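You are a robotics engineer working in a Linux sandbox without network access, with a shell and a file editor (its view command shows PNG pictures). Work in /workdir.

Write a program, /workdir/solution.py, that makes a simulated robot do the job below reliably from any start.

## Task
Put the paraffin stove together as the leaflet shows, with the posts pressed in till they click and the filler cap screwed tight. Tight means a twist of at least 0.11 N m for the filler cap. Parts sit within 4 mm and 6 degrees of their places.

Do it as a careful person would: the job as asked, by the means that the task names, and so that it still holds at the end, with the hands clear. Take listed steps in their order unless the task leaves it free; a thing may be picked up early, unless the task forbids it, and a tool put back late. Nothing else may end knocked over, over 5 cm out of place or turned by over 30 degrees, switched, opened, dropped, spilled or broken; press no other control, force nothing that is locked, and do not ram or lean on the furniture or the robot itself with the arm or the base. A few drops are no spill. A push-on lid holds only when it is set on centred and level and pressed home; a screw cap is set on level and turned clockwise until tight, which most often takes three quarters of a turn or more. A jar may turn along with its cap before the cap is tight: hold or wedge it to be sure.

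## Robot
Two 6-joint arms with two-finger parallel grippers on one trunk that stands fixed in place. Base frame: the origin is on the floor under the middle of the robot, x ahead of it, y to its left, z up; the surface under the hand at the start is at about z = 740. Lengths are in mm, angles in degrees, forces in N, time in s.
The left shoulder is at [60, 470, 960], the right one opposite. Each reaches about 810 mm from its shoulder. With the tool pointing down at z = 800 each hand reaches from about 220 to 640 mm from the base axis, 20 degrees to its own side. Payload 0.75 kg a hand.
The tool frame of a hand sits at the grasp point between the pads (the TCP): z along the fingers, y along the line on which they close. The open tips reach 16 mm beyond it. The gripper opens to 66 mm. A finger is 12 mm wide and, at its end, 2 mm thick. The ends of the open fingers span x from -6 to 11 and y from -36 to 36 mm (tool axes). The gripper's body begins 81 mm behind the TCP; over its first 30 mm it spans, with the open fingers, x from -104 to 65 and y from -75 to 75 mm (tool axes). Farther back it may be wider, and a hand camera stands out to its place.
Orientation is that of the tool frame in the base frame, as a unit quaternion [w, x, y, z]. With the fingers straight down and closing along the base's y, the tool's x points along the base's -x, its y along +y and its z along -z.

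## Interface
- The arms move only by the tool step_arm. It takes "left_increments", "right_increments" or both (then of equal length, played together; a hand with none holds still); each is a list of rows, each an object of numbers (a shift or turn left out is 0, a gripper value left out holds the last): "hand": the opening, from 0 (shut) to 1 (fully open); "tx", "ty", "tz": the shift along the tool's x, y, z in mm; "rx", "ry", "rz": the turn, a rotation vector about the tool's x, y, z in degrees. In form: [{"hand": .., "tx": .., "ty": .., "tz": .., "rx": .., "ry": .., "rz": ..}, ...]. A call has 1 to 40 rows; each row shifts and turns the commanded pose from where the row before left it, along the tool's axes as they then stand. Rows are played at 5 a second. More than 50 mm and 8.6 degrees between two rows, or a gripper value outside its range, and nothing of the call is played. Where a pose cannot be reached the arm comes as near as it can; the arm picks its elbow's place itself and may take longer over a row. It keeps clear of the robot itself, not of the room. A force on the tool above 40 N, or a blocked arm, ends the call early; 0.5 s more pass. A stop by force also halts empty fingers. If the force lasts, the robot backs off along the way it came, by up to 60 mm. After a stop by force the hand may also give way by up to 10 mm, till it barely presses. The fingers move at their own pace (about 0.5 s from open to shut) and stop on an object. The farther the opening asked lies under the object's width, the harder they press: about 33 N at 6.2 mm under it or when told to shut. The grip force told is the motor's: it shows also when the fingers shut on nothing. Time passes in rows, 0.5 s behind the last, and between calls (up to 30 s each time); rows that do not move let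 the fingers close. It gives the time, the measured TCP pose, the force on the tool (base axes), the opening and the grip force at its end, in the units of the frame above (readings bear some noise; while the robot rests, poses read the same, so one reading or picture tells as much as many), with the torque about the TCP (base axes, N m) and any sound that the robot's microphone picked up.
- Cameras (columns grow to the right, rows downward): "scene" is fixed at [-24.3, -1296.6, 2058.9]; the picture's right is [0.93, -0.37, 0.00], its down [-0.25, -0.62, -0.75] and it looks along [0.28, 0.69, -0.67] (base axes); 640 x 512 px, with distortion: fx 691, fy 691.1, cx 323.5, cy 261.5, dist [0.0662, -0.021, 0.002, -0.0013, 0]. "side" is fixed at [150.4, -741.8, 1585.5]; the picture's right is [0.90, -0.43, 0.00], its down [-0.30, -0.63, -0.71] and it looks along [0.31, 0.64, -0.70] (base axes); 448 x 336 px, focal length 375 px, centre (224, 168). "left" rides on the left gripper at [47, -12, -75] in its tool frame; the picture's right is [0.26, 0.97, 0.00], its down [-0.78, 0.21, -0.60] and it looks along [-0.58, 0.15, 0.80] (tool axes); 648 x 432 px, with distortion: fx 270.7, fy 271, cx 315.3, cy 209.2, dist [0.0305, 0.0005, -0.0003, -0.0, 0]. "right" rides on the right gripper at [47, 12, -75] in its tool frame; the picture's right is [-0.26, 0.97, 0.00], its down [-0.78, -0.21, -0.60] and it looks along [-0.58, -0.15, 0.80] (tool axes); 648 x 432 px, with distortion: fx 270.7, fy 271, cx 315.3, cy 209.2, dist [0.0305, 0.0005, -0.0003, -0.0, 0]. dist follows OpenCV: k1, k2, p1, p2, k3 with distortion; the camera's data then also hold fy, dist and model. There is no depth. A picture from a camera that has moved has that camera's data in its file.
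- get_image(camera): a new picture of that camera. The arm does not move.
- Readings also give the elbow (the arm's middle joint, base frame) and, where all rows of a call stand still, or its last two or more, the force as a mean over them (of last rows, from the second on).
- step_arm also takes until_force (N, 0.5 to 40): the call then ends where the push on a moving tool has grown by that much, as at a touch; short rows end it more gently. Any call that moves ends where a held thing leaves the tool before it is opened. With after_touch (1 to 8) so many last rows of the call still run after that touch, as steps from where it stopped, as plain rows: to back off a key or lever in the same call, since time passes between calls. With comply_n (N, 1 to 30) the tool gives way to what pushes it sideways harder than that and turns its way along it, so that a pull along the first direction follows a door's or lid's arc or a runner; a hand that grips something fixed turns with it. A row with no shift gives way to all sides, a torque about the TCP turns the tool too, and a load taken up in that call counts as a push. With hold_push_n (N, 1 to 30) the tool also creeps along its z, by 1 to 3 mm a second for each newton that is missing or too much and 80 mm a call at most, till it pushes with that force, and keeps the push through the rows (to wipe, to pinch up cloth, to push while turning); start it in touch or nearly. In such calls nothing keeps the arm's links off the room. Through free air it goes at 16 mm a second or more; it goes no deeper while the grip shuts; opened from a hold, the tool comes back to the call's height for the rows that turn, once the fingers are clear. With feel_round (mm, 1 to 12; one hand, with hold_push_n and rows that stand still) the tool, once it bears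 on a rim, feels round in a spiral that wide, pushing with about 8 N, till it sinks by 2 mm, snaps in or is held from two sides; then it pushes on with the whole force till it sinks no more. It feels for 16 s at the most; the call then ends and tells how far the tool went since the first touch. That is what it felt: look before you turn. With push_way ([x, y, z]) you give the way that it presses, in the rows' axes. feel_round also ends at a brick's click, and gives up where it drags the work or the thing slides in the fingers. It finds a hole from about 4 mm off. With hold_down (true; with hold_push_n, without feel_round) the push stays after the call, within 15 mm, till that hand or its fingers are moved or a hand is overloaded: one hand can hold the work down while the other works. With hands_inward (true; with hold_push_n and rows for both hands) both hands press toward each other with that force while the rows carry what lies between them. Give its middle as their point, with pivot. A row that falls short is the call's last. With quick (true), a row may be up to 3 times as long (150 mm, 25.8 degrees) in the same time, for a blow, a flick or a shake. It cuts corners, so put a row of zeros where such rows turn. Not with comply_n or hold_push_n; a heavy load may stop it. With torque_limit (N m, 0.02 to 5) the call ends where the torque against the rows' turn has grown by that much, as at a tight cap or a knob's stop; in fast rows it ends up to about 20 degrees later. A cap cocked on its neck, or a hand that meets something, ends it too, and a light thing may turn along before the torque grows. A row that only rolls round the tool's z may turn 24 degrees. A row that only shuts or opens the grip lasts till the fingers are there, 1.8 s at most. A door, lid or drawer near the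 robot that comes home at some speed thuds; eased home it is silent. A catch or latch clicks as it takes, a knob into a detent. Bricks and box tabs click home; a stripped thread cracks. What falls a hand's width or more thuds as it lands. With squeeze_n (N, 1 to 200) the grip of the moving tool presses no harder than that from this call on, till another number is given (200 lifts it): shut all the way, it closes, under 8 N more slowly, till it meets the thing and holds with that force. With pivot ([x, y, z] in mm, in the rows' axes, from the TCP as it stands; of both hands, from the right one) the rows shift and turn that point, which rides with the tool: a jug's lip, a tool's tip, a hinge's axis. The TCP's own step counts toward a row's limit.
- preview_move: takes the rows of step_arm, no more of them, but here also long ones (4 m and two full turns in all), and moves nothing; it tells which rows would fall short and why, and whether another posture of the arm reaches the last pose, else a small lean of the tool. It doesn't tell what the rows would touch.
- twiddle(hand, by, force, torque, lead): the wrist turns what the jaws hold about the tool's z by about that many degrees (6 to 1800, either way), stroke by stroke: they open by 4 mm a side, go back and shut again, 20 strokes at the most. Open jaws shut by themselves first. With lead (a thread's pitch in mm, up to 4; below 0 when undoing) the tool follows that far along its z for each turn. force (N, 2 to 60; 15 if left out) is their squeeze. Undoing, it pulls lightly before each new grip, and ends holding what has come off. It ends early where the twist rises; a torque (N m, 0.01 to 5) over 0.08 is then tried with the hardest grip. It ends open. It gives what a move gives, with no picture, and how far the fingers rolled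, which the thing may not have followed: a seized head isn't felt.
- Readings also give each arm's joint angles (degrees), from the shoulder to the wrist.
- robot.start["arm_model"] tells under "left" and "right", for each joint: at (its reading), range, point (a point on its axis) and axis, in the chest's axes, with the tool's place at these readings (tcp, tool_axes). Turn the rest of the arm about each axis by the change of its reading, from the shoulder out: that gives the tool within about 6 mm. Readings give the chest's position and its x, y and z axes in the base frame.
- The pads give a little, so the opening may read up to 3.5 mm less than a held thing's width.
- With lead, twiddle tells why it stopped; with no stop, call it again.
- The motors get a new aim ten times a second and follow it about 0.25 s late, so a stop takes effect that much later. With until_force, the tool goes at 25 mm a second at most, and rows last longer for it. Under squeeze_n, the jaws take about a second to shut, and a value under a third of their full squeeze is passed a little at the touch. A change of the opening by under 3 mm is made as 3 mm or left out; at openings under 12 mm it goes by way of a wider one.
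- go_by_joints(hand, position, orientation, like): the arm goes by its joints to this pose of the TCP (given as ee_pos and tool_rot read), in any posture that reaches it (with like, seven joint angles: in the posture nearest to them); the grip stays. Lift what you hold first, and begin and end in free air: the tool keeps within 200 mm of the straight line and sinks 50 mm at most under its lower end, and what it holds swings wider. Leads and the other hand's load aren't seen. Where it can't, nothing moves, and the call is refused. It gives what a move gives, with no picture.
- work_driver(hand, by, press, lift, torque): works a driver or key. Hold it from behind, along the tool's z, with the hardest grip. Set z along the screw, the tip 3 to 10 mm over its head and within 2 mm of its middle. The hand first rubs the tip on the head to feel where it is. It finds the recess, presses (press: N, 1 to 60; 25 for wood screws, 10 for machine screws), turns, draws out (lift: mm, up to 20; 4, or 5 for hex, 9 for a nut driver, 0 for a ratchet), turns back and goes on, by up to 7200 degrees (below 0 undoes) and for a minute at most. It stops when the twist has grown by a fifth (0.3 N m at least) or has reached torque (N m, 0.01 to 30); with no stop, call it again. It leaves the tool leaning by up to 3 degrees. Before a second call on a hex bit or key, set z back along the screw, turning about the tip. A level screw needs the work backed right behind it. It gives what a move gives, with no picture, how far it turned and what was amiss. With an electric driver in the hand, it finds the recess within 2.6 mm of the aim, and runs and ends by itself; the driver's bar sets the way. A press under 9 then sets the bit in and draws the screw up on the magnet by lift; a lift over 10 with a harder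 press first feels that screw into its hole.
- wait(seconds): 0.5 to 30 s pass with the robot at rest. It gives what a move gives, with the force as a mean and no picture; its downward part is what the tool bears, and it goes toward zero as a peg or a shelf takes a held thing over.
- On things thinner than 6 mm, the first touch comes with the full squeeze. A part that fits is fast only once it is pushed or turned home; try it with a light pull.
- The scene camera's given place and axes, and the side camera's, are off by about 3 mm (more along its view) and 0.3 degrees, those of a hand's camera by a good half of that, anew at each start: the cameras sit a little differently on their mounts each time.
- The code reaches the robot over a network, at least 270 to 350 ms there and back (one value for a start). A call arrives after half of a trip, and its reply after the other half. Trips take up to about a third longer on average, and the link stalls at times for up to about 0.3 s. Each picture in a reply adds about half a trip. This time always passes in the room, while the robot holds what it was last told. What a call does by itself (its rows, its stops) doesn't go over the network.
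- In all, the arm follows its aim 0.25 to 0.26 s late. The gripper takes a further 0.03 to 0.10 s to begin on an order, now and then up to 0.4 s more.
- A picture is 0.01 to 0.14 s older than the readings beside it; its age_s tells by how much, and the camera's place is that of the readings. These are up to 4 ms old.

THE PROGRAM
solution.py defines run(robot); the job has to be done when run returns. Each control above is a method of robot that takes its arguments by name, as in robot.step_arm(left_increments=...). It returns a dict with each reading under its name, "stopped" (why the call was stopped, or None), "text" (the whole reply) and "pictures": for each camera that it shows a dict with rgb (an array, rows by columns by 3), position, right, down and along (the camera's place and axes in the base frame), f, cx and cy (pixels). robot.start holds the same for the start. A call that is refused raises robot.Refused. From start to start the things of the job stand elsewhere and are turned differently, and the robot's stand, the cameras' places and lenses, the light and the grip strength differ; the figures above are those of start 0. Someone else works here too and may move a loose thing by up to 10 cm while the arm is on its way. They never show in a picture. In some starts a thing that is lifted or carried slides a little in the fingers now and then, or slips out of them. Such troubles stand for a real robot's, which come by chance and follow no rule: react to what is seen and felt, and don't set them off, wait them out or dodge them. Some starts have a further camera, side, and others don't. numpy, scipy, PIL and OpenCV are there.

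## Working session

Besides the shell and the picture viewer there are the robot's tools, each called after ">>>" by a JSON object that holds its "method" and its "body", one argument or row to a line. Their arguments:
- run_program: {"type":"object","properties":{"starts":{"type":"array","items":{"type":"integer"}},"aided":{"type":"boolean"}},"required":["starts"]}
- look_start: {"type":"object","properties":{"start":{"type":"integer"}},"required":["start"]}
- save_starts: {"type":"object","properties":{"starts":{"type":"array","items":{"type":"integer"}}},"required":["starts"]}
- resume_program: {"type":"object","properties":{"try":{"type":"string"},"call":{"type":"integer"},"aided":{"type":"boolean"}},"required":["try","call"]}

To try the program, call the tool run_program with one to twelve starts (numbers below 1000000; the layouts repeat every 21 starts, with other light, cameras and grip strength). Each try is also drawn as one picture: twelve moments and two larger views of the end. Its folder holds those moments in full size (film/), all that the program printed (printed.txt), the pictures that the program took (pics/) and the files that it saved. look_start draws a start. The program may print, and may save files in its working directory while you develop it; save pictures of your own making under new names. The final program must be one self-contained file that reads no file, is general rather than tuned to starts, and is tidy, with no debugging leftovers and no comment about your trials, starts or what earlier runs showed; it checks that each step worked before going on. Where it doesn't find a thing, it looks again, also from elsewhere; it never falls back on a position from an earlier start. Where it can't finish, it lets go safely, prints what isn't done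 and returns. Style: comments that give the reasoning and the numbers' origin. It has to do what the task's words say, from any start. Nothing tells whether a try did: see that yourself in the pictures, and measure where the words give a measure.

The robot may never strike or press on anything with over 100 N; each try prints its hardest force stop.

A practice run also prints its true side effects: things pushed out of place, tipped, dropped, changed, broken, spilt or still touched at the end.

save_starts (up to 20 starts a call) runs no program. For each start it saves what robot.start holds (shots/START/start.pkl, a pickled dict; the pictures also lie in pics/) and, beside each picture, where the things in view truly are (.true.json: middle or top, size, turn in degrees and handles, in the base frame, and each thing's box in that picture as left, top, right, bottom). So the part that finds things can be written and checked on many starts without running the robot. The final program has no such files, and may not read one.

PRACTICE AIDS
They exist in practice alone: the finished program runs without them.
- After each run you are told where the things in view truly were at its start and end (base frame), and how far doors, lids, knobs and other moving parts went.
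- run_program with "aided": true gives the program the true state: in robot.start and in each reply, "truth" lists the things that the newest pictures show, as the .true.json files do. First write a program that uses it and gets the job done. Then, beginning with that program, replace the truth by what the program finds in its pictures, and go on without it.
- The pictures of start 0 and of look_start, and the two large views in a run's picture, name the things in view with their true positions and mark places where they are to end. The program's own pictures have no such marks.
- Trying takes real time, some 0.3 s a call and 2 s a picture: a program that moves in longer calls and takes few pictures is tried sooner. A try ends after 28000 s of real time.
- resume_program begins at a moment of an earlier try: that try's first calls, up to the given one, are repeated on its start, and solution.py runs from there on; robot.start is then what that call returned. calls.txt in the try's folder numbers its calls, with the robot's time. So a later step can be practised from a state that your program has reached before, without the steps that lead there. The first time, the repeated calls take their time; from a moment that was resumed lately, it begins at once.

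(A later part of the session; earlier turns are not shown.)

```bash
cd /workdir && cat src/f_bench.py
```

```text
# ---------------------------------------------------------------- the bench: looking and getting about

TABLE_HEIGHT = 740.0
TABLE_SIGMAS = np.array([0, 0, 2, 0.1, 0.1, 0])
STANDING = np.array([10, 10, 0.3, 0.1, 0.1, 10])
# True matches score 0.25 to 0.6, false ones mostly under 0.1.
SEEN, FOUND = 0.16, 0.2
# More evidence than a chance match of a few points gives.
PROOF = 3.0
UPRIGHT = np.eye(4)


class Guess(NamedTuple):
    """Where a lost thing may be, and how far (sigmas) from there."""
    seat: Seat
    nudge: np.ndarray
    rest: np.ndarray = UPRIGHT


class Bench:
    """Both arms and all things, with the means to find things and to keep clear of them."""

    def __init__(self, robot):
        self.robot, self.belief = robot, Belief()
        self.left, self.right = (Arm(robot, self.belief, name) for name in ('left', 'right'))
        self.left.pair = self.right.pair = self.left, self.right
        self.table = Thing(self.belief, 'table')
        self.table.put(None, shift(z=TABLE_HEIGHT), TABLE_SIGMAS)
        self.things, self.attempt, self.random = [], 0, np.random.default_rng(0)
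        self.tank = self.new('tank', TANK, 360)

    def new(self, name, shape, period=0):
        self.things.append(Thing(self.belief, name, shape, period))
        return self.things[-1]

    def known(self, but=()):
        return [thing for thing in self.things if thing.is_known() and thing not in but]

    def other(self, arm):
        return self.right if arm is self.left else self.left

    def photo(self, arm):
        picture = self.robot.get_image(camera=arm.name)['pictures'][arm.name]
        arm.read_camera(camera_pose(picture))
        return View(picture, arm, self.other(arm))

    def compare(self, view, thing, guess=None):
        """Match a thing near where it is believed to be: score, number of points, and what Belief.learn takes."""
        index = view.arm.depends() | set(view.arm.mount_errors) | thing.depends()
        pose, slopes, prior = self.belief.linearise(lambda x: inv(view.pose(x)) @ thing.pose(x), index)
        prior = prior + np.diag([0.1, 0.1, 0.1, 0.03, 0.03, 0.03]) ** 2
        others = [(other.shape, inv(view.pose()) @ other.pose()) for other in self.known([thing])]
        score, count, change, information = match(view, thing.shape, pose, prior, others,
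                                                  None if guess is None else to_six(inv(pose) @ guess))
        return score, count, (slopes, prior, change, information)

    def track(self, view, thing, guess=None):
        """Learn from a picture, if it shows the thing within 4.5 sigmas of the belief. Gives the evidence:
        above zero only then, and the weightier either way the more edges should have shown."""
        score, count, (slopes, prior, change, information) = self.compare(view, thing, guess)
        evidence = min(count, 100) * (score - 0.1)
        if score < SEEN or change @ inv(prior) @ change > 4.5 ** 2:
            return min(evidence, 0)
        self.belief.learn(slopes, prior, change, information)
        return evidence

    def sight(self, views, thing, nudge):
        """The evidence, if it is proof, that a thing is within a nudge (sigmas) of where it is believed to
        be. A fit can stick at wrong edges, so wide searches from either view may outbid the close one."""
        best = PROOF, self.belief.x, self.belief.cov
        _, x, cov = best
        for share, order, weight in ((0.15, 1, 1.0), (1, 1, 0.8), (1, -1, 0.8))[:len(views) + 1]:
            self.belief.x, self.belief.cov = x.copy(), cov.copy()
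            self.belief.loosen(thing.index, np.multiply(nudge, share))
            evidence = weight * sum(self.track(view, each) for each in (thing, *thing.marks) for view in views[::order])
            log('   evidence', thing.name, share, order, round(evidence, 1), 'best', round(best[0], 1)) if (evidence < 10 if share < 1 else evidence > best[0]) else 0
            if evidence > best[0]:
                best = evidence, self.belief.x, self.belief.cov
        evidence, self.belief.x, self.belief.cov = best
        return evidence if evidence > PROOF else 0

    def weigh(self, views, thing, guesses, enough):
        """Believe the guess that the pictures bear out best, if they give enough evidence for it."""
        x, cov, before = self.belief.x, self.belief.cov, dict(vars(thing))
        best = enough, x, cov, before
        for seat, nudge, rest in guesses:
            self.belief.x, self.belief.cov = x.copy(), cov.copy()
            thing.put(*seat, np.multiply(nudge, 0.1), rest)
            evidence = self.sight(views, thing, nudge)
            log('  guess', thing.name, seat.pose()[:3, 3], tilt(rest).round(), round(evidence, 1), thing.pose()[:3, 3], tilt(thing.pose()).round()) if evidence else 0
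            # One rod is easily taken for its neighbour.
            if evidence > best[0] and (not thing.shape.is_rod or self.is_vacant(thing, thing.pose(), 0.9)):
                best = evidence, self.belief.x, self.belief.cov, dict(vars(thing))
        evidence, self.belief.x, self.belief.cov, state = best
        vars(thing).update(state)
        return evidence > enough

    def is_vacant(self, thing, pose, level=0.1):
        """Whether a find at this pose keeps clear, at that share of its height, of all that is known.
        Nothing can be mistaken for the tank."""
        inner = thing.shape.radius * (0.4 if thing.shape.boxes else 0.9)
        ring = apply(pose, [polar(radius, angle, level * thing.shape.top) for radius in (0, inner / 2, inner) for angle in range(0, 360, 45)])
        return thing is self.tank or all(other.shape.gap(apply(inv(other.pose()), ring)).min() > 0
                                         for other in self.known([thing, self.left.held, self.right.held]))

    def spot(self, view, thing, around, reach, rest=UPRIGHT, spread=1.0):
        """Search the table round a place. Gives the pose (camera frame) of the best find, or None."""
        floor = inv(view.pose()) @ self.table.pose() @ shift(around[0], around[1])
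        core = thing.with_marks().core()
        others = [(other.shape, inv(view.pose()) @ other.pose()) for other in self.known([thing])]
        into = np.kron(np.eye(2), rest[:3, :3])
        prior = into.T @ np.diag([8, 8, 1.5 * spread, 0.4 * spread, 0.4 * spread, 8]) ** 2 @ into
        best = FOUND, None
        finds = [place @ rest for merit, place in search(view, core, floor, reach, rest)
                 if merit > 0.15 and self.is_vacant(thing, view.pose() @ place @ rest)]
        for pose in finds[:4]:
            score, _, change, _ = match(view, core, pose, prior, others)
            # A corner alone fits anywhere, so what is mostly out of sight counts for less.
            score *= min(1, 0.3 + Edges(view, core, pose).share)
            if score > best[0]:
                best = score, pose @ to_pose(change)
        return best[1]

    def turned(self, view, thing, pose):
        """Find how a spotted thing is turned. Of its like turns, one that was pushed aside has the
        nearest to its last."""
        if not thing.period:
            return pose
        last = bearing((inv(view.pose() @ pose) @ thing.pose())[:, 0]) if thing.parent else 0
        span = min(thing.period, 180) if thing.parent else thing.period
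        return best_turn(view, thing.with_marks(), pose, last + np.arange(-span / 2, span / 2, 2.5))

    def on_table(self, pose, height=0.0):
        """The level seat, so high over the table, that lies under a pose."""
        pose = inv(self.table.pose()) @ pose
        return Seat(self.table, shift(*pose[:2, 3], height) @ turn('z', bearing(pose[:, 0])))

    # -- calibration

    def viewpoint(self, arm, target, heading, lean, distance, roll=0.0, row=14.0):
        """A tool pose whose camera has the target so far ahead, so many degrees in from the tool's z:
        between and before the fingers."""
        pose = pointing((0, 0, 0), heading, lean, roll)
        ray = np.array([-np.sin(np.radians(row)), 0.07 * arm.side, np.cos(np.radians(row))])
        return shift(*(target - apply(pose, arm.mount[:3, 3] + distance * ray / norm(ray)))) @ pose

    def sight_tank(self, view):
        """While an arm's errors are still large, the tank is searched for round where it should show."""
        pose = self.spot(view, self.tank, self.tank.pose()[:2, 3], 120, spread=8)
        if pose is None:
            return []
        believed = inv(pose) @ inv(view.pose()) @ self.tank.pose()
        pose = pose @ turn('z', bearing(believed[:, 0]))
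        return [(view, pose)] if self.track(view, self.tank, guess=pose) > PROOF else []

    def first_sighting(self, arm):
        """Look for the tank from high up, as the arm's errors are not known yet."""
        self.tank.parent, self.tank.lost = None, True
        for place in ((480, 0), (480, 200 * arm.side), (330, 100 * arm.side), (620, 100 * arm.side)):
            arm.move(self.viewpoint(arm, np.r_[place, TABLE_HEIGHT + 90], arm.heading(place), 20, 320, row=20))
            view = self.photo(arm)
            pose = self.spot(view, self.tank, place, 350, spread=8)
            if pose is not None:
                pose = self.turned(view, self.tank, pose)
                self.tank.put(*self.on_table(view.pose() @ pose), STANDING * (6, 6, 1, 1, 1, 1))
                if self.track(view, self.tank, guess=pose) > PROOF:
                    return view, inv(view.pose()) @ self.tank.pose()
                self.tank.parent, self.tank.lost = None, True
        raise Trouble('the tank was not found')

    def forget_errors(self, keep_offsets):
        self.belief.fade(self.table.index, TABLE_SIGMAS)
        for arm in (self.left, self.right):
            offsets = self.belief.x[arm.errors[:6]]
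            self.belief.fade(arm.errors, ARM_SIGMAS)
            self.belief.fade(arm.mount_errors, MOUNT_SIGMAS)
            self.belief.x[arm.errors[:6]] = offsets * keep_offsets

    def refit(self, sightings):
        """The first fits were linearised far from the truth, so they are done again from here. Gives the
        arms of those that agree."""
        self.tank.put(self.table, self.tank.relative(), STANDING)
        self.forget_errors(keep_offsets=True)
        agreed = []
        for view, pose in sightings:
            self.belief.fade(view.arm.slack, SLACK_SIGMAS)
            agreed += [view.arm] if self.track(view, self.tank, guess=pose) > PROOF else []
        for arm in (self.left, self.right):
            self.belief.fade(arm.slack, SLACK_SIGMAS)
        return agreed

    def home(self, arm):
        place = (330, 340 * arm.side, 1040)
        return pointing(place, arm.heading(place), 15)

    def view_tank(self, arm, swing, lean, roll, distance):
        target = apply(self.tank.pose(), (0, 0, DECK))
        poses = (self.viewpoint(arm, target, arm.heading(target) + swing, lean + more, distance, roll, 18) for more in range(0, 25, 4))
        pose = next(filter(arm.can_reach, poses), None)
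        if pose is None:
            return []
        arm.move(pose)
        return self.sight_tank(self.photo(arm))

    def calibrate(self):
        """Learn each arm's errors from views of the tank in many postures, high ones first."""
        self.forget_errors(keep_offsets=False)
        for arm in sorted((self.left, self.right), key=lambda arm: abs(arm.reading[1, 3])):
            arm.jump(self.home(arm))
        sightings = [self.first_sighting(self.left)]
        for arm in (self.left, self.right):
            for posture in ((5, 25, 0, 310), (20, 12, 40, 280), (-20, 12, -40, 280), (-22, 42, 30, 240),
                            (22, 42, -30, 240), (0, 48, 0, 210), (0, 25, 0, 210)):
                sightings += self.view_tank(arm, *posture)
            arm.move(self.home(arm))
        agreed = self.refit(sightings)
        # All this is void if the tank has not stood still.
        closing = self.view_tank(self.left, 0, 30, 0, 280)
        self.left.move(self.home(self.left))
        log('calibration', len(sightings), agreed.count(self.left), agreed.count(self.right), len(closing))
        if not closing or min(agreed.count(self.left), agreed.count(self.right)) < 5 - self.attempt:
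            raise Trouble('the views of the tank do not agree')
```

```bash
cd /workdir && sed -n 1,270p src/g_hands.py
```

```text
# ---------------------------------------------------------------- finding, planning, taking and setting down

log = print  # dev
BACK = 55.0
# How far (sigmas) a thing may sit off the planned grip or slide in it, may have been nudged on the
# table, and may move as it is let go or as it falls.
HELD = np.array([2.0, 0.7, 2.0, 1.5, 3.0, 1.5])
SLID = np.array([6, 0.8, 6, 4, 8, 3])
NUDGED = np.array([6, 6, 0, 0, 0, 3])
DROPPED = np.array([5, 5, 8, 4, 4, 4])
FALLEN = np.array([10, 10, 8, 8, 8, 6])


class Part(NamedTuple):
    """How to handle a part. Heights are those of its foot over its seat."""
    grips: list      # tool poses in the part's frame
    opening: float   # of the fingers on the way in
    width: float     # between the shut fingers
    squeeze: float
    release: float   # opening to let go
    hover: float     # high enough to come in from the side
    entry: float     # where it begins to be guided
    play: float      # how far off it may be there
    watch: float     # from how far the other hand looks on; 0 if it need not
    stop: float = -3.0
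    push: float = 0.0
    fallen: list = ()    # grips for when it lies on its side
    deep: bool = False   # the fingers feel their way down, to get all the hold that there is
    tips: bool = False   # it tips in the grip before a snag can be felt


class Hands(Bench):
    """Handles things."""

    # -- keeping clear

    def clearance(self, arm, pose, opening=None, ignore=(), load=True):
        """How far the hand at this pose, with what it holds, keeps from all else (up to 40 mm)."""
        fingers = apply(pose, finger_points(arm.opening if opening is None else opening))
        rest = apply(pose, arm.body)
        if arm.held and load:
            # What is held by its edge may sag by 9 degrees.
            held = apply(pose @ arm.held.relative(), arm.held.shape.points())
            held[:, 2] -= 0.15 * norm(held[:, :2] - pose[:2, 3], axis=1)
            rest = np.vstack([rest, held])
        points = np.vstack([fingers, rest])
        least = min(40.0, (rest if self.table in ignore else points)[:, 2].min() - self.table.pose()[2, 3])
        # The robot's own platform ends at x = 190 and z = 835; on it each arm has a round foot.
        least = min(least, np.maximum(points[:, 0] - 190, points[:, 2] - 835).min() - 5,
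                    norm(points[:, :2] - arm.base[:2, 3], axis=1).min() - 110)
        for thing in self.known([arm.held]):
            local = apply(inv(thing.pose()), rest if thing in ignore else points)
            near = (norm(local[:, :2], axis=1) < thing.shape.radius + least) & (local[:, 2] < thing.shape.top + least)
            if near.any():
                least = min(least, thing.shape.gap(local[near]).min())
        if self.other(arm) in ignore:
            return least
        # The other hand's points lie farther apart, hence the allowance.
        return min(least, self.other(arm).outside().query(points, distance_upper_bound=70)[0].min() - 20)

    def raised(self, arm, pose, height):
        """The pose lifted to this height, and drawn in as far as the arm's reach asks."""
        pose = shift(z=height - pose[2, 3]) @ pose
        back = shift(*polar(-10, arm.heading(pose[:3, 3])))
        for _ in range(15):
            q = arm.solve(pose)
            if q[2] < 22 or q[4] > 115:
                pose = back @ pose
        return pose

    def free_way(self, arm, goal, opening, margin):
        """Poses that lead to the goal, straight or else over everything. The way has to keep the margin,
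        except near its ends, where there may be less room."""
        start = arm.pose()
        ends = [(pose[:3, 3], self.clearance(arm, pose, opening)) for pose in (start, goal)]

        def is_clear(q):
            pose = arm.pose(q=q)
            need = min([margin] + [room - 3 + margin * norm(pose[:3, 3] - place) / 80 for place, room in ends])
            # The wrist's joints end at 126 and 175 degrees.
            return q[4] < 124 and abs(q[5]) < 170 and self.clearance(arm, pose, opening) >= need

        heights = np.arange(max(start[2, 3], goal[2, 3]), 1200, 30)
        ways = [[goal]] + [[self.raised(arm, start, height), self.raised(arm, goal, height), goal] for height in heights]
        return next((way for way in ways if all(map(is_clear, arm.route(way, 25)))), None)

    def go_home(self, arm, first=True):
        """A hand that holds something keeps it level."""
        home = self.home(arm)
        if arm.held:
            swing = arm.heading(home[:3, 3]) - arm.heading(arm.pose()[:3, 3])
            home[:3, :3] = (turn('z', swing) @ arm.pose())[:3, :3]
        self.travel(arm, home, None if arm.held else OPEN, first)

    def travel(self, arm, goal, width=None, first=True):
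        """Go to a pose. If there is no way, the other hand makes room."""
        if not arm.anchored:
            arm.jump(arm.pose())
        opening = max(arm.opening, width or 0)
        way = self.free_way(arm, goal, opening, 20)
        if not way and first:
            log('making room for', arm.name)
            self.go_home(self.other(arm), first=False)
            way = self.free_way(arm, goal, opening, 20)
        way = way or self.free_way(arm, goal, opening, 6)
        if not way:
            raise Trouble(f'the {arm.name} hand has no free way')
        arm.move(*way, width=width)

    def ease(self, arm, poses, opening, ignore=()):
        """How well the arm can work at the first pose, coming by the others: the room round the hand,
        less a little for a stretched elbow, a straight wrist and rolled joints."""
        if not all(arm.can_reach(pose) for pose in poses):
            return -np.inf
        q = arm.solve(poses[0])
        strain = 0.12 * max(0, 65 - q[2]) + 0.2 * max(0, 28 - q[4]) + 0.04 * abs(q[3]) + 0.02 * abs(q[5])
        return min(12, *(self.clearance(arm, pose, opening, ignore, load=False) for pose in poses)) - strain

    def best_beside(self, arm, options, opening, taken, ignore=()):
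        """Of several (cost, pose), the best pose that keeps away from the points that the other hand takes."""
        taken, hand = cKDTree(taken), np.vstack([arm.body, finger_points(opening)])

        def merit(option):
            cost, pose = option
            room = taken.query(apply(pose, hand))[0].min() - 50
            return min(self.ease(arm, [pose], opening, (self.other(arm), *ignore)), room) - cost

        return max(options, key=merit)[1]

    def hidden(self, eye, points):
        """The share of these points that the stove hides from an eye."""
        distance = norm(points - eye, axis=1)
        rays = (points - eye) / distance[:, None]
        depths = [thing.shape.cast(apply(inv(thing.pose()), eye), rays @ thing.pose()[:3, :3])[0]
                  for thing in self.known() if thing is self.tank or (thing.parent is self.tank and thing.shape.radius > 40)]
        return np.mean(np.min(depths, axis=0) < distance)

    def watch(self, arm, thing, part, seat, put):
        """Put a hand where its camera has a good view of the other hand setting a part down."""
        # The tank has to stay in the picture too.
        target = np.minimum(apply(seat.pose(), (0, 0, part.entry + 20)), (np.inf, np.inf, TABLE_HEIGHT + 145))
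        busy = np.vstack([apply(put, np.vstack([self.other(arm).body, finger_points(part.opening)])),
                          apply(seat.pose(), thing.shape.points())])
        taken = np.vstack([busy + (0, 0, z) for z in np.linspace(max(part.stop, 0), part.hover + 20, 4)])
        options = [(0.03 * more + 0.02 * abs(swing), self.viewpoint(arm, target, arm.heading(target) + swing, lean, part.watch + more, row=20))
                   for more in (0, 30, 60, 100) for lean in (50, 42, 34, 26) for swing in (0, -12, 12, -24, 24, -36, 36)]
        here = arm.pose()
        seen = apply(inv(here), target) - arm.mount[:3, 3]
        if norm(seen) < part.watch + 100 and seen @ turn('y', -20)[:3, 2] > 0.95 * norm(seen):
            options.append((0.03 * (norm(seen) - part.watch) - 4, here))
        wanted = apply(shift(z=part.hover) @ seat.pose(), lattice((-12, -12, 0), (12, 12, thing.shape.top), 40))
        options = [(cost + 12 * self.hidden(apply(pose, arm.mount[:3, 3]), wanted), pose) for cost, pose in options if arm.can_reach(pose)]
        # What did not work out is looked at from somewhere else.
        options = [(cost + 4 * self.attempt * self.random.random(), pose) for cost, pose in options]
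        pose = self.best_beside(arm, options, OPEN, taken)
        if pose is not here:
            self.travel(arm, pose, width=OPEN)

    # -- finding

    def spots(self, views, thing, around, reach, rest=UPRIGHT):
        """Guesses from searching the table in these pictures."""
        guesses = []
        for view in views:
            pose = self.spot(view, thing, around, reach, rest)
            if pose is not None:
                seat = self.on_table(view.pose() @ self.turned(view, thing, pose) @ inv(rest))
                guesses.append(Guess(seat, STANDING, rest))
        return guesses

    def overview(self, arm, place, swing=0, height=0):
        target = np.r_[place[:2], TABLE_HEIGHT + height]
        poses = (self.viewpoint(arm, target, arm.heading(target) + swing, lean, 370, row=24) for lean in range(0, 50, 5))
        pose = next((pose for pose in poses if arm.can_reach(pose) and self.clearance(arm, pose, OPEN, [self.other(arm)]) > 20), None)
        if pose is None:
            return []
        self.travel(arm, pose, width=OPEN)
        return [self.photo(arm)]

    def survey(self, arm, things):
        """Find the things on one arm's side of the table, the large ones first."""
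        views = [view for x, y in ((340, 90), (370, 320), (600, 400), (600, 220))
                 for view in self.overview(arm, (x, y * arm.side))]
        for thing in sorted(things, key=lambda thing: -thing.shape.radius):
            self.weigh(views, thing, self.spots(views, thing, (480, 250 * arm.side), 420), 2 * PROOF)

    def clear_hands(self):
        """Lift the hands straight up, and take them aside."""
        for arm in (self.left, self.right):
            if not arm.anchored:
                arm.jump(arm.pose())
            if arm.pose()[2, 3] < 1000:
                arm.move(self.raised(arm, arm.pose(), 1010), speed=24)
        for arm in (self.left, self.right):
            self.go_home(arm)

    def find(self, thing, seat=None):
        """Search for a lost thing from several sides: where it was last, then over the whole table. A part
        may have fallen back, into its seat, straight down on anything, or over."""
        self.clear_hands()
        places = [(x, y) for x in (360, 580) for y in (-380, -190, 0, 190, 380)]
        guesses = [Guess(known, DROPPED) for known in (thing.origin, seat) if known and known.parent.is_known()]
        if thing.parent:
            last = thing.pose()
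            places = [last[:2, 3]] + sorted(places, key=lambda place: norm(place - last[:2, 3]))
            guesses += [Guess(self.on_table(last, height), FALLEN) for height in np.arange(0, last[2, 3] - TABLE_HEIGHT + 5, 18)]
        for place in places:
            arm = self.left if place[1] > 0 else self.right
            arm = self.other(arm) if arm.held else arm
            # As long as the stove is lost, the hand keeps above it.
            views = [view for swing in (25, 0, -25) for view in self.overview(arm, place, swing, 90 * self.tank.lost)]
            if thing.origin and not self.tank.lost:
                self.sight(views, self.tank, NUDGED)
            guesses += self.spots(views, thing, place, 220)
            if thing.origin and thing.shape.top > thing.shape.radius:
                guesses += self.spots(views, thing, place, 220, thing.shape.lying())
            if views and self.weigh(views, thing, guesses, 4 * PROOF):
                return
            guesses = []
        raise Trouble(f'the {thing.name} was not found')

    def lose(self, thing):
        thing.put(self.table, inv(self.table.pose()) @ thing.pose(), np.zeros(6))
        thing.lost = True

    def confirm(self, views, thing, nudge):
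        if not self.sight(views, thing, nudge):
            self.lose(thing)
            raise Trouble(f'the {thing.name} is not where it should be')

    # -- taking and setting down

    def best_hold(self, arm, base, period, grip, opening, back, ignore=()):
        """Of the like ways to hold a thing that has this period, the ease and tool pose of the best."""
        poses = [base @ turn('z', angle) @ grip for angle in np.arange(0, 360, period or 10)]
        return max(((self.ease(arm, [pose, shift(z=40) @ pose, pose @ shift(z=-back)], opening, ignore), pose) for pose in poses),
                   key=lambda entry: entry[0])

    def plan(self, arm, thing, part, seat):
        """The arm and grip that suit both ends best, with the tool's poses for taking and setting down."""
        grips, period, ends = part.grips, thing.period, [thing.local]
        if thing.lies():
            grips, period = part.fallen, 360
            if not thing.shape.is_rod:
                # A tube may be stood up on either end.
                ends.append(thing.local @ shift(z=thing.shape.top) @ turn('x', 180))
        for arm in (arm, self.other(arm)):
            options, ignore, rise = [(-np.inf, None, None, ends[0])], [thing, self.table, self.other(arm)], shift(z=max(part.stop, 0))
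            for grip in grips:
                second, put = self.best_hold(arm, rise @ seat.pose(), thing.period, grip, part.release, 0, ignore)
                for end in ends:
                    thing.local = end
                    first, take = self.best_hold(arm, thing.pose(), period, grip, part.opening, BACK, ignore)
                    options.append((min(first, second) + 0.2 * (first + second), take, inv(rise) @ put, end))
            merit, take, put, thing.local = max(options, key=lambda option: option[0])
            log('plan', thing.name, arm.name, round(merit, 1), *(() if take is None else (180 - tilt(take).round(), arm.solve(take).round(), arm.solve(put).round())))
            if merit > -10:
                return arm, take, put
        self.lose(thing)
        raise Trouble(f'there is no way to handle the {thing.name}')

    def approach(self, arm, thing, part, grip):
        """Look at a thing from just behind the grip."""
        self.travel(arm, thing.pose() @ grip @ shift(z=-BACK), width=part.opening)
        views = [self.photo(arm)]
        if thing.parent is self.table:
            self.confirm(views, thing, NUDGED)
        elif self.sight(views, thing.parent, NUDGED):
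            self.confirm(views, thing, DROPPED / 3)
        elif not self.sight(views, thing, DROPPED / 3):
```

```bash
cd /workdir && sed -n 271,500p src/g_hands.py
```

```text
            # The fingers may hide what it stands on, but if it does not show either, both have been moved.
            self.lose(thing.parent)
            raise Trouble(f'the {thing.parent.name} is not where it should be')

    def take(self, arm, thing, part, grip):
        """Close in on a thing, and lift it if the fingers find its width."""
        pose = thing.pose() @ grip
        if part.deep or (thing.shape.is_rod and thing.lies()):
            arm.move(shift(z=12) @ pose, speed=20)
            arm.settle(shift(z=12) @ pose, 1.5)
            self.touch(arm, pose[:3, 3])
            # Fingers that shut fast while they bear on something dig in.
            arm.relax()
            arm.grip(0, squeeze_n=7)
        else:
            arm.move(pose, speed=24)
            arm.settle(pose, 2.5)
        arm.grip(0, squeeze_n=part.squeeze)
        log('grasp', to_six(inv(pose) @ arm.pose())[:3], 'opening', arm.opening, self.scores(2))
        if not max(part.width - 4, 0.5) < arm.opening < part.width + 3:
            arm.relax(part.opening)
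            arm.move(pose @ shift(z=-BACK))
            raise Trouble(f'the fingers missed the {thing.name}')
        # The fingers centre the thing between them and line it up with their faces.
        local = inv(arm.pose()) @ thing.pose()
        thing.put(arm, np.eye(4), HELD, inv(to_pose(to_six(local @ grip) * (0, 1, 0, 1, 0, 1))) @ local)
        arm.held, arm.least_opening = thing, max(arm.opening - 3, 0.3 * arm.opening)
        arm.move(shift(z=50) @ arm.pose(), speed=14)
        if part.tips:
            # How it hangs has to be known before it is carried over anything.
            self.sight([self.photo(arm)], thing, SLID)
            log('hangs', self.belief.x[thing.index], self.scores(2))

    def aim(self, arm, seat, height, near):
        """The tool pose that brings what it holds so high over a seat, turned most like a given pose."""
        thing = arm.held
        yaw = bearing((inv(seat.pose()) @ near @ thing.relative())[:, 0])
        yaw -= wrap(yaw, thing.period) if thing.period else 0
        return seat.pose() @ turn('z', yaw) @ shift(z=height) @ inv(thing.relative())

    def offset(self, thing, seat):
        return (inv(seat.pose()) @ thing.pose())[:3, 3]

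    def look(self, arm, part):
        """Pictures of the work, in which the tank has to be where it was."""
        views = [self.photo(eye) for eye in ([self.other(arm), arm] if part.watch else [arm])]
        self.confirm(views, self.tank, NUDGED / 2)
        return views

    def measure(self, arm, part):
        """Find how the held thing sits in the fingers. At worst it has swung far round between them."""
        views, thing = self.look(arm, part), arm.held
        swings = [Guess(Seat(arm, turn('y', angle)), SLID, thing.relative()) for angle in range(-48, 49, 12) if angle]
        seen = self.sight(views, thing, SLID) or self.weigh(views, thing, swings, 3 * PROOF)
        log('held', arm.held.name, self.belief.x[arm.held.index], self.scores(4), to_six(self.tank.pose())[[0, 1, 5]])
        if not seen:
            raise Trouble(f'the {arm.held.name} does not show in the fingers')

    def lower(self, arm, part, seat):
        """Lower the held thing in steps, centred while it is above the entry, till it is down to the
        stop or meets resistance. Gives how high it is then."""
        thing, waits = arm.held, 0
        trace = []  # dev
        arm.move(self.aim(arm, seat, part.entry + 16, arm.pose()), speed=10)
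        arm.sink(4)
        free_force = arm.force[2]
        for step in range(40):
            x, y, z = self.offset(thing, seat)
            trace.append(f'{x:.1f},{y:.1f},{z - part.entry:.1f}' + (f'/{arm.force[2] - free_force:.0f}' if arm.force[2] - free_force > 2 else ''))  # dev
            if z > part.entry + 2:
                free_force += 0.5 * np.clip(arm.force[2] - free_force, -2, 1)
            if z < part.stop + 1.5 or arm.force[2] - free_force > 4.5:
                break
            down = 3 if z > part.entry - 4 else np.clip(z - max(part.stop, 3), 3, 20)
            if np.hypot(x, y) > part.play and part.entry < z < part.entry + 8 and waits < 6:
                down, waits = 0.7, waits + 1
            aside = seat.pose()[:2, :2] @ (x, y) * (-0.7 if z > part.entry - 1 else -0.4)
            if part.tips and 2.5 < z < part.entry - 2.5:
                # Circling lets it slip off a rim or a spigot's flat tip.
                down, aside = 2, aside + polar(1.5, 100 * step)[:2]
            trace[-1] += f'y{wrap(bearing((inv(seat.pose()) @ thing.pose())[:, 0]), thing.period):.1f}' if thing.period else ''  # dev
            arm.sink(down, arm.sideways(thing.pose()[:3, 3], aside))
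        log('  lower', ' '.join(trace), 'z', round(z, 1), 'tilt', tilt(thing.pose()).round(1), arm.force)
        return z

    def touch(self, arm, point):
        """Sink toward a point, and past it, till the fingers meet something. Gives the force read before."""
        arm.sink(4)
        free_force = arm.force[2]
        for _ in range(14):
            if arm.force[2] - free_force > 3.5:
                break
            tcp = arm.pose()[:3, 3]
            arm.sink(np.clip(tcp[2] - point[2], 2, 4), arm.sideways(tcp, 0.6 * (point - tcp)[:2]))
        return free_force

    def bear_down(self, arm, point, force, done=lambda: False):
        """Press down by degrees, up to this reading, keeping the TCP over a point."""
        for _ in range(20):
            if done() or arm.force[2] > force:
                return
            tcp = arm.pose()[:3, 3]
            log('   press', tcp - point, tilt(arm.pose()).round(1), arm.force, arm.heard.split())
            arm.press(4, tcp, arm.sideways(tcp, 0.5 * (point - tcp)[:2]))

    def set_down(self, arm, part, seat, put):
        self.travel(arm, self.aim(arm, seat, part.hover, put))
        if part.watch:
            self.watch(self.other(arm), arm.held, part, seat, put)
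        self.measure(arm, part)
        if part.hover > part.entry + 40:
            arm.move(self.aim(arm, seat, part.hover, put))
            arm.move(self.aim(arm, seat, 36, put), speed=12)
            self.measure(arm, part)
        arm.heard = ''
        is_in = self.lower(arm, part, seat) < max(part.stop, 0) + (9 if part.push else 4)
        if part.tips:
            self.measure(arm, part)
            # It will drop home once its highest side is well past the entry.
            rise = arm.held.shape.radius * np.sin(np.radians(tilt(inv(seat.pose()) @ arm.held.pose())))
            is_in = self.offset(arm.held, seat)[2] + rise < part.entry - 3.5
            log('  highest side', self.offset(arm.held, seat), round(rise, 1))
        if part.push:
            if is_in:
                self.bear_down(arm, self.aim(arm, seat, 0, put)[:3, 3], part.push, arm.has_clicked)
            log('pressed', arm.force, self.offset(arm.held, seat), arm.heard.split())
            is_in = arm.held.clicked = arm.has_clicked()
        if not is_in:
            arm.move(self.aim(arm, seat, part.hover, put), speed=12)
            raise Trouble(f'the {arm.held.name} did not go in')

    def settle_in(self, thing, seat):
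        yaw = bearing((inv(seat.pose()) @ thing.pose())[:, 0])
        thing.put(seat.parent, seat.frame @ turn('z', yaw), (0.7, 0.7, 1, 0.5, 0.5, 1))

    def let_go(self, arm, opening, seat):
        """Open and withdraw upward. What was let go above its seat is expected to slide down."""
        thing, arm.held = arm.held, None
        self.settle_in(thing, seat)
        arm.relax(opening)
        arm.move(shift(z=45) @ arm.pose(), speed=16)

    def put_back(self, arm):
        """Set what a hand holds down where it came from, by feel."""
        pose = arm.held.origin.pose() @ inv(arm.held.relative())
        self.travel(arm, shift(z=40) @ pose)
        self.touch(arm, pose[:3, 3])
        self.let_go(arm, min(arm.opening + 12, OPEN), arm.held.origin)

    def is_seated(self, thing, seat):
        """The task allows 4 mm and 6 degrees; measuring takes about a quarter of that."""
        pose = inv(seat.pose()) @ thing.pose()
        return norm(pose[:3, 3]) < 3 and tilt(pose) < 4.5 and not (thing.period and abs(wrap(bearing(pose[:, 0]), thing.period)) > 4.5)

    def verify(self, arm, thing, part, seat):
        self.confirm(self.look(arm, part), thing, DROPPED)
        log('check', thing.name, to_six(inv(seat.pose()) @ thing.pose()), self.scores(4))
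        if not self.is_seated(thing, seat):
            raise Trouble(f'the {thing.name} is not seated')

    def pick_up(self, arm, thing, part, seat):
        """Gives the arm that now holds the thing and the tool's pose for setting it down, or no arm if a
        close look shows that it is in its seat after all."""
        if thing.parent is not seat.parent and not thing.origin:
            thing.origin = Seat(thing.parent, thing.relative())
        arm, take, put = self.plan(arm, thing, part, seat)
        grip = inv(thing.pose()) @ take
        if part.watch:
            self.watch(self.other(arm), thing, part, seat, put)
        self.approach(arm, thing, part, grip)
        if self.is_seated(thing, seat) and not part.push:
            self.settle_in(thing, seat)
            return None, put
        self.take(arm, thing, part, grip)
        return arm, put

    def fit(self, arm, thing, part, seat):
        """Bring a part to its seat, from wherever an earlier attempt has left it."""
        if thing.clicked and thing.parent is seat.parent:
            return
        for base in (self.tank, thing.parent):
            if base in self.things and base.lost:
                self.find(base)
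        if thing.lost:
            self.find(thing, seat)
        # What tips in the grip slides a little at each snag, and needs a fresh grip in the end.
        if thing.parent in (self.left, self.right) and part.tips and self.attempt % 4 == 3:
            self.put_back(thing.parent)
        if thing.parent in (self.left, self.right):
            arm = thing.parent
            put = self.best_hold(arm, shift(z=max(part.stop, 0)) @ seat.pose(), thing.period, inv(thing.relative()),
                                 part.release, 0, [self.other(arm)])[1]
        else:
            arm, put = self.pick_up(arm, thing, part, seat)
        if arm:
            self.set_down(arm, part, seat, put)
            self.let_go(arm, part.release, seat)
            if not thing.clicked:
                self.verify(arm, thing, part, seat)

    def recover(self):
        """After a stop: see what is still in the hands, and lift them clear."""
        for arm in (self.left, self.right):
            if not arm.anchored:
                arm.read(self.robot.wait(seconds=1))
                if arm.held and arm.opening < arm.least_opening:
                    self.lose(arm.held)
                    arm.held = None
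                arm.jump(arm.pose())
                if not arm.held and arm.opening > 2:
                    arm.grip(min(arm.opening + 10, OPEN))
                arm.move(self.raised(arm, arm.pose(), arm.pose()[2, 3] + 30), speed=14)

    def persist(self, action, *arguments, attempts=8):
        for self.attempt in range(attempts):
            try:
                if self.attempt:
                    self.recover()
                return action(*arguments)
            except Trouble as trouble:
                if self.attempt + 1 == attempts:
                    raise
                print(f'Trying again, as {trouble}.')

    def finish(self):
        """Leave nothing in the hands, and the hands clear."""
        for arm in (self.left, self.right):
            if arm.held:
                self.put_back(arm)
        self.clear_hands()
```

```bash
cd /workdir && cat src/h_steps.py
```

```text
# ---------------------------------------------------------------- the job

def leaning(place, leans):
    return [pointing(place, 0, lean) for lean in leans]


def either_way_up(grips):
    return [grip @ turn('z', roll) for grip in grips for roll in (0, 180)]


def tip_grips(radius, height):
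    """For a rod on the table: the fingers' lowest corners touch the table beside it."""
    return either_way_up(pointing((radius, 0, height), 0, lean) @ shift(6, 0, -16.5) for lean in (36, 44, 52, 60))


def wall_grips(radius, leans=(20, 26, 32, 38)):
    """One finger inside a tube and one outside, 15 mm deep, leaning along the wall."""
    return [grip for side in (-1, 1) for grip in leaning((0, side * radius, 82), leans)]


def rim_grips():
    """Pinch the rim, leaning in against the plate's sag, with one of its holes right under the camera."""
    return [turn('z', 60 + side * angle) @ pointing((-114.3, 0, 2), 0, 6, 90 * side) @ shift(z=-16)
            for angle in (14, 19) for side in (-1, 1)]


def prong_grips():
    """Take a prong end to end: the ring then hangs under the line between the pads, and cannot swing."""
    return [turn('z', 45) @ pointing((-62.5, 0, 29), 90 * side, lean) for lean in (30, 36, 42, 48) for side in (-1, 1)]


CAP_PART = Part([pointing((0, 0, 20), 0)], opening=50, width=32.8, squeeze=15, release=42, hover=22, entry=6, play=0.8, watch=0)
WICK_PART = Part(leaning((0, 0, 98), (32, 38, 44, 50, 56)), opening=24, width=8, squeeze=20, release=18,
                 hover=112, entry=95, play=0.9, watch=220, stop=34, fallen=tip_grips(4, 88))
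NARROW_PART = Part(leaning((0, 0, 70), (26, 32, 38, 44)), opening=OPEN, width=57, squeeze=20, release=OPEN,
                   hover=48, entry=6, play=1.5, watch=230, fallen=either_way_up(leaning((0, 0, 70), (38, 46, 54, 62))))
WIDE_PART = Part(wall_grips(47), opening=22, width=3, squeeze=30, release=12, hover=100, entry=9, play=1.0, watch=230,
                 fallen=either_way_up(wall_grips(47, (30, 38, 46, 54))), tips=True)
JACKET_PART = WIDE_PART._replace(grips=wall_grips(65), entry=7, play=1.2, fallen=either_way_up(wall_grips(65, (30, 38, 46, 54))))
SPREADER_PART = Part(leaning((-4, 0, 28.5), (28, 34, 40)), opening=34, width=14, squeeze=20, release=26,
                     hover=24, entry=6, play=1.2, watch=230)
POST_PART = Part(leaning((0, 0, 118), (26, 32, 38, 44, 50, 56)), opening=26, width=10, squeeze=40, release=20,
                 hover=40, entry=18, play=0.8, watch=230, stop=-8, push=30, fallen=tip_grips(5, 108))
PLATE_PART = Part(rim_grips(), opening=15, width=3, squeeze=200, release=12,
                  hover=60, entry=14, play=1.2, watch=310, stop=4, deep=True, tips=True)
SUPPORT_PART = Part(prong_grips(), opening=OPEN, width=59, squeeze=200, release=OPEN,
                    hover=40, entry=11, play=1.5, watch=280, tips=True)
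POST_FOOT = 55.5


class Assembly(Hands):

    def __init__(self, robot):
        super().__init__(robot)
        self.cap, self.plate = self.new('filler cap', CAP), self.new('drip plate', PLATE, 120)
        self.wicks = self.new('wick rack', rack_shape(WICK_RACK, wick_pieces, WICK_HOLES), 180)
        self.posts = self.new('post rack', rack_shape(POST_RACK, post_pieces, POST_HOLES), 180)
        self.narrow, self.wide = self.new('narrow sleeve', NARROW), self.new('wide sleeve', WIDE)
        self.jacket, self.spreader = self.new('heat jacket', JACKET), self.new('flame spreader', SPREADER)
        self.support = self.new('pot support', SUPPORT, 90)

    def scores(self, count):  # dev
        return [round(float(x['score']), 2) for x in self.robot.fits[-count:]]  # dev

    def look_round(self):
        self.persist(self.calibrate, attempts=3)
        self.survey(self.right, [self.narrow, self.wide, self.jacket, self.spreader, self.support])
        self.go_home(self.right)
        self.survey(self.left, [self.cap, self.wicks, self.posts, self.plate])

    def place(self, arm, thing, part, x=0.0, y=0.0, z=0.0):
        self.persist(self.fit, arm, thing, part, Seat(self.tank, shift(x, y, z)))
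        if thing.name in ('heat jacket', 'post', 'drip plate'):
            self.tank.marks.append(thing)

    def hold_tank(self, arm, work):
        """Press the shut fingers on the tank's shoulder, across from the neck, so that it cannot turn."""
        spots = (apply(self.tank.pose(), polar(100, angle * arm.side, 55)) for angle in (40, 55, 70, 85))
        options = [(0, pointing(spot, arm.heading(spot) + swing, lean) @ shift(z=-16.5))
                   for spot in spots for swing in (-30, -15, 0, 15, 30) for lean in (20, 30, 40)]
        hand = np.vstack([self.other(arm).body, finger_points(42)])
        taken = np.vstack([apply(shift(z=z) @ work @ turn('z', roll), hand) for z in (0, 50) for roll in (-20, 20)])
        pose = self.best_beside(arm, options, 0, taken, [self.tank])
        self.travel(arm, shift(z=18) @ pose, width=0)
        start = arm.pose()[2, 3]  # dev
        free_force = self.touch(arm, pose[:3, 3])
        self.bear_down(arm, arm.pose()[:3, 3], free_force + 14)
        log('hold tank', arm.q.round(), start - arm.pose()[2, 3], arm.force)
        if arm.force[2] < free_force + 10:
            raise Trouble('the tank could not be held')

    def tighten_cap(self):
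        """Turn in strokes of 40 degrees, which is all the room that the burner leaves the fingers. Their
        squeeze limits the twist: they slip at 0.17 to 0.3 N m, before the thread or the tank gives."""
        arm, holder, seat = self.left, self.right, Seat(self.tank, shift(*NECK[:2], 57.3))
        grip = pointing((0, 0, 23), 0, 0, -20)
        if self.tank.lost:
            self.find(self.tank)
        self.travel(arm, shift(z=40) @ seat.pose() @ grip, width=CAP_PART.release)
        self.look(arm, CAP_PART)
        self.hold_tank(holder, seat.pose() @ grip @ turn('z', 20))
        self.look(arm, CAP_PART)
        arm.move(seat.pose() @ grip, speed=14)
        arm.settle(seat.pose() @ grip, 1.5)
        start, stroke, squeeze, twists, tight = arm.command, 40, 12, [], 0
        while tight < 2 and len(twists) < 36:
            drift = arm.pose()[2, 3] - (seat.pose() @ grip)[2, 3]
            if drift > 2:
                start = start + 0.4 * drift * (arm.solve(shift(z=-1) @ arm.pose()) - arm.q)
            arm.send([arm.command, start, start, start + np.eye(6)[5] * stroke], [CAP_PART.release, None, 0], squeeze_n=squeeze)
            twists.append(arm.torque[2])
            # The wrist's own friction shows in the first, free turns.
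            twist = twists[-1] - min(np.median(twists[:7]), 0.05)
            log(len(twists), twists[-1], round(twist, 2), arm.opening, (inv(seat.pose()) @ arm.pose())[:3, 3], holder.force)
            # With a noise of 0.025 N m, one high reading or two fair ones prove the 0.11 N m.
            tight += int(twist > 0.13) + int(twist > 0.17)
            # Fingers that slip far walk off the cap, so the last strokes are short.
            stroke, squeeze = (15, min(squeeze + 2, 18)) if twist > 0.07 else (40, squeeze)
        arm.relax(CAP_PART.release)
        arm.move(shift(z=45) @ arm.pose(), speed=16)
        holder.move(shift(z=40) @ holder.pose(), speed=16)
        if tight < 2:
            raise Trouble('the filler cap did not get tight')
        self.cap.put(self.tank, seat.frame, (0.5, 0.5, 3, 0.5, 0.5, 0))
        self.verify(arm, self.cap, CAP_PART, seat)

    def screw_on_cap(self):
        self.place(self.left, self.cap, CAP_PART, *NECK[:2], 64)
        self.persist(self.tighten_cap, attempts=3)

    def draw_rod(self, rack, half, pieces, holes, name):
        """Single out the rod nearest to the left arm."""
        if rack.lost:
            self.find(rack)
        holes.sort(key=lambda hole: norm(apply(rack.pose(), hole) - self.left.base[:3, 3]))
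        rod = self.new(name, Shape(pieces()))
        rod.put(rack, shift(*holes.pop(0)), (0.3, 0.3, 0.3, 0.7, 0.7, 0))
        rack.shape = rack_shape(half, pieces, holes)
        return rod

    def put_in_wicks(self):
        holes = list(WICK_HOLES)
        for tube in TUBES:
            self.place(self.left, self.draw_rod(self.wicks, WICK_RACK, wick_pieces, holes, 'wick'), WICK_PART, *tube[:2], 6)

    def put_on_burner(self):
        self.place(self.right, self.narrow, NARROW_PART, z=DECK)
        self.place(self.right, self.wide, WIDE_PART, z=DECK)
        self.place(self.right, self.jacket, JACKET_PART, z=DECK)
        self.place(self.right, self.spreader, SPREADER_PART, z=DECK + 73)

    def press_in_posts(self):
        holes = list(POST_HOLES)
        for socket in SOCKETS:
            self.place(self.left, self.draw_rod(self.posts, POST_RACK, post_pieces, holes, 'post'), POST_PART, *socket[:2], POST_FOOT)

    def put_on_plate(self):
        self.place(self.left, self.plate, PLATE_PART, z=POST_FOOT + 122)

    def put_on_support(self):
        self.place(self.right, self.support, SUPPORT_PART, z=POST_FOOT + 125)

    def steps(self):
        return [('finding the parts', self.look_round), ('filler cap', self.screw_on_cap), ('wicks', self.put_in_wicks),
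                ('sleeves, jacket and spreader', self.put_on_burner), ('posts', self.press_in_posts),
                ('drip plate', self.put_on_plate), ('pot support', self.put_on_support)]


def run(robot):
    job = Assembly(robot)
    steps = job.steps()
    try:
        while steps:
            steps[0][1]()
            steps.pop(0)
        print('The stove is put together.')
    except Trouble as trouble:
        print(f'Stopped, as {trouble}. Not done: {"; ".join(name for name, _ in steps)}.')
    try:
        job.persist(job.finish, attempts=3)
    except Trouble as trouble:
        print(f'The hands are not clear, as {trouble}.')
```

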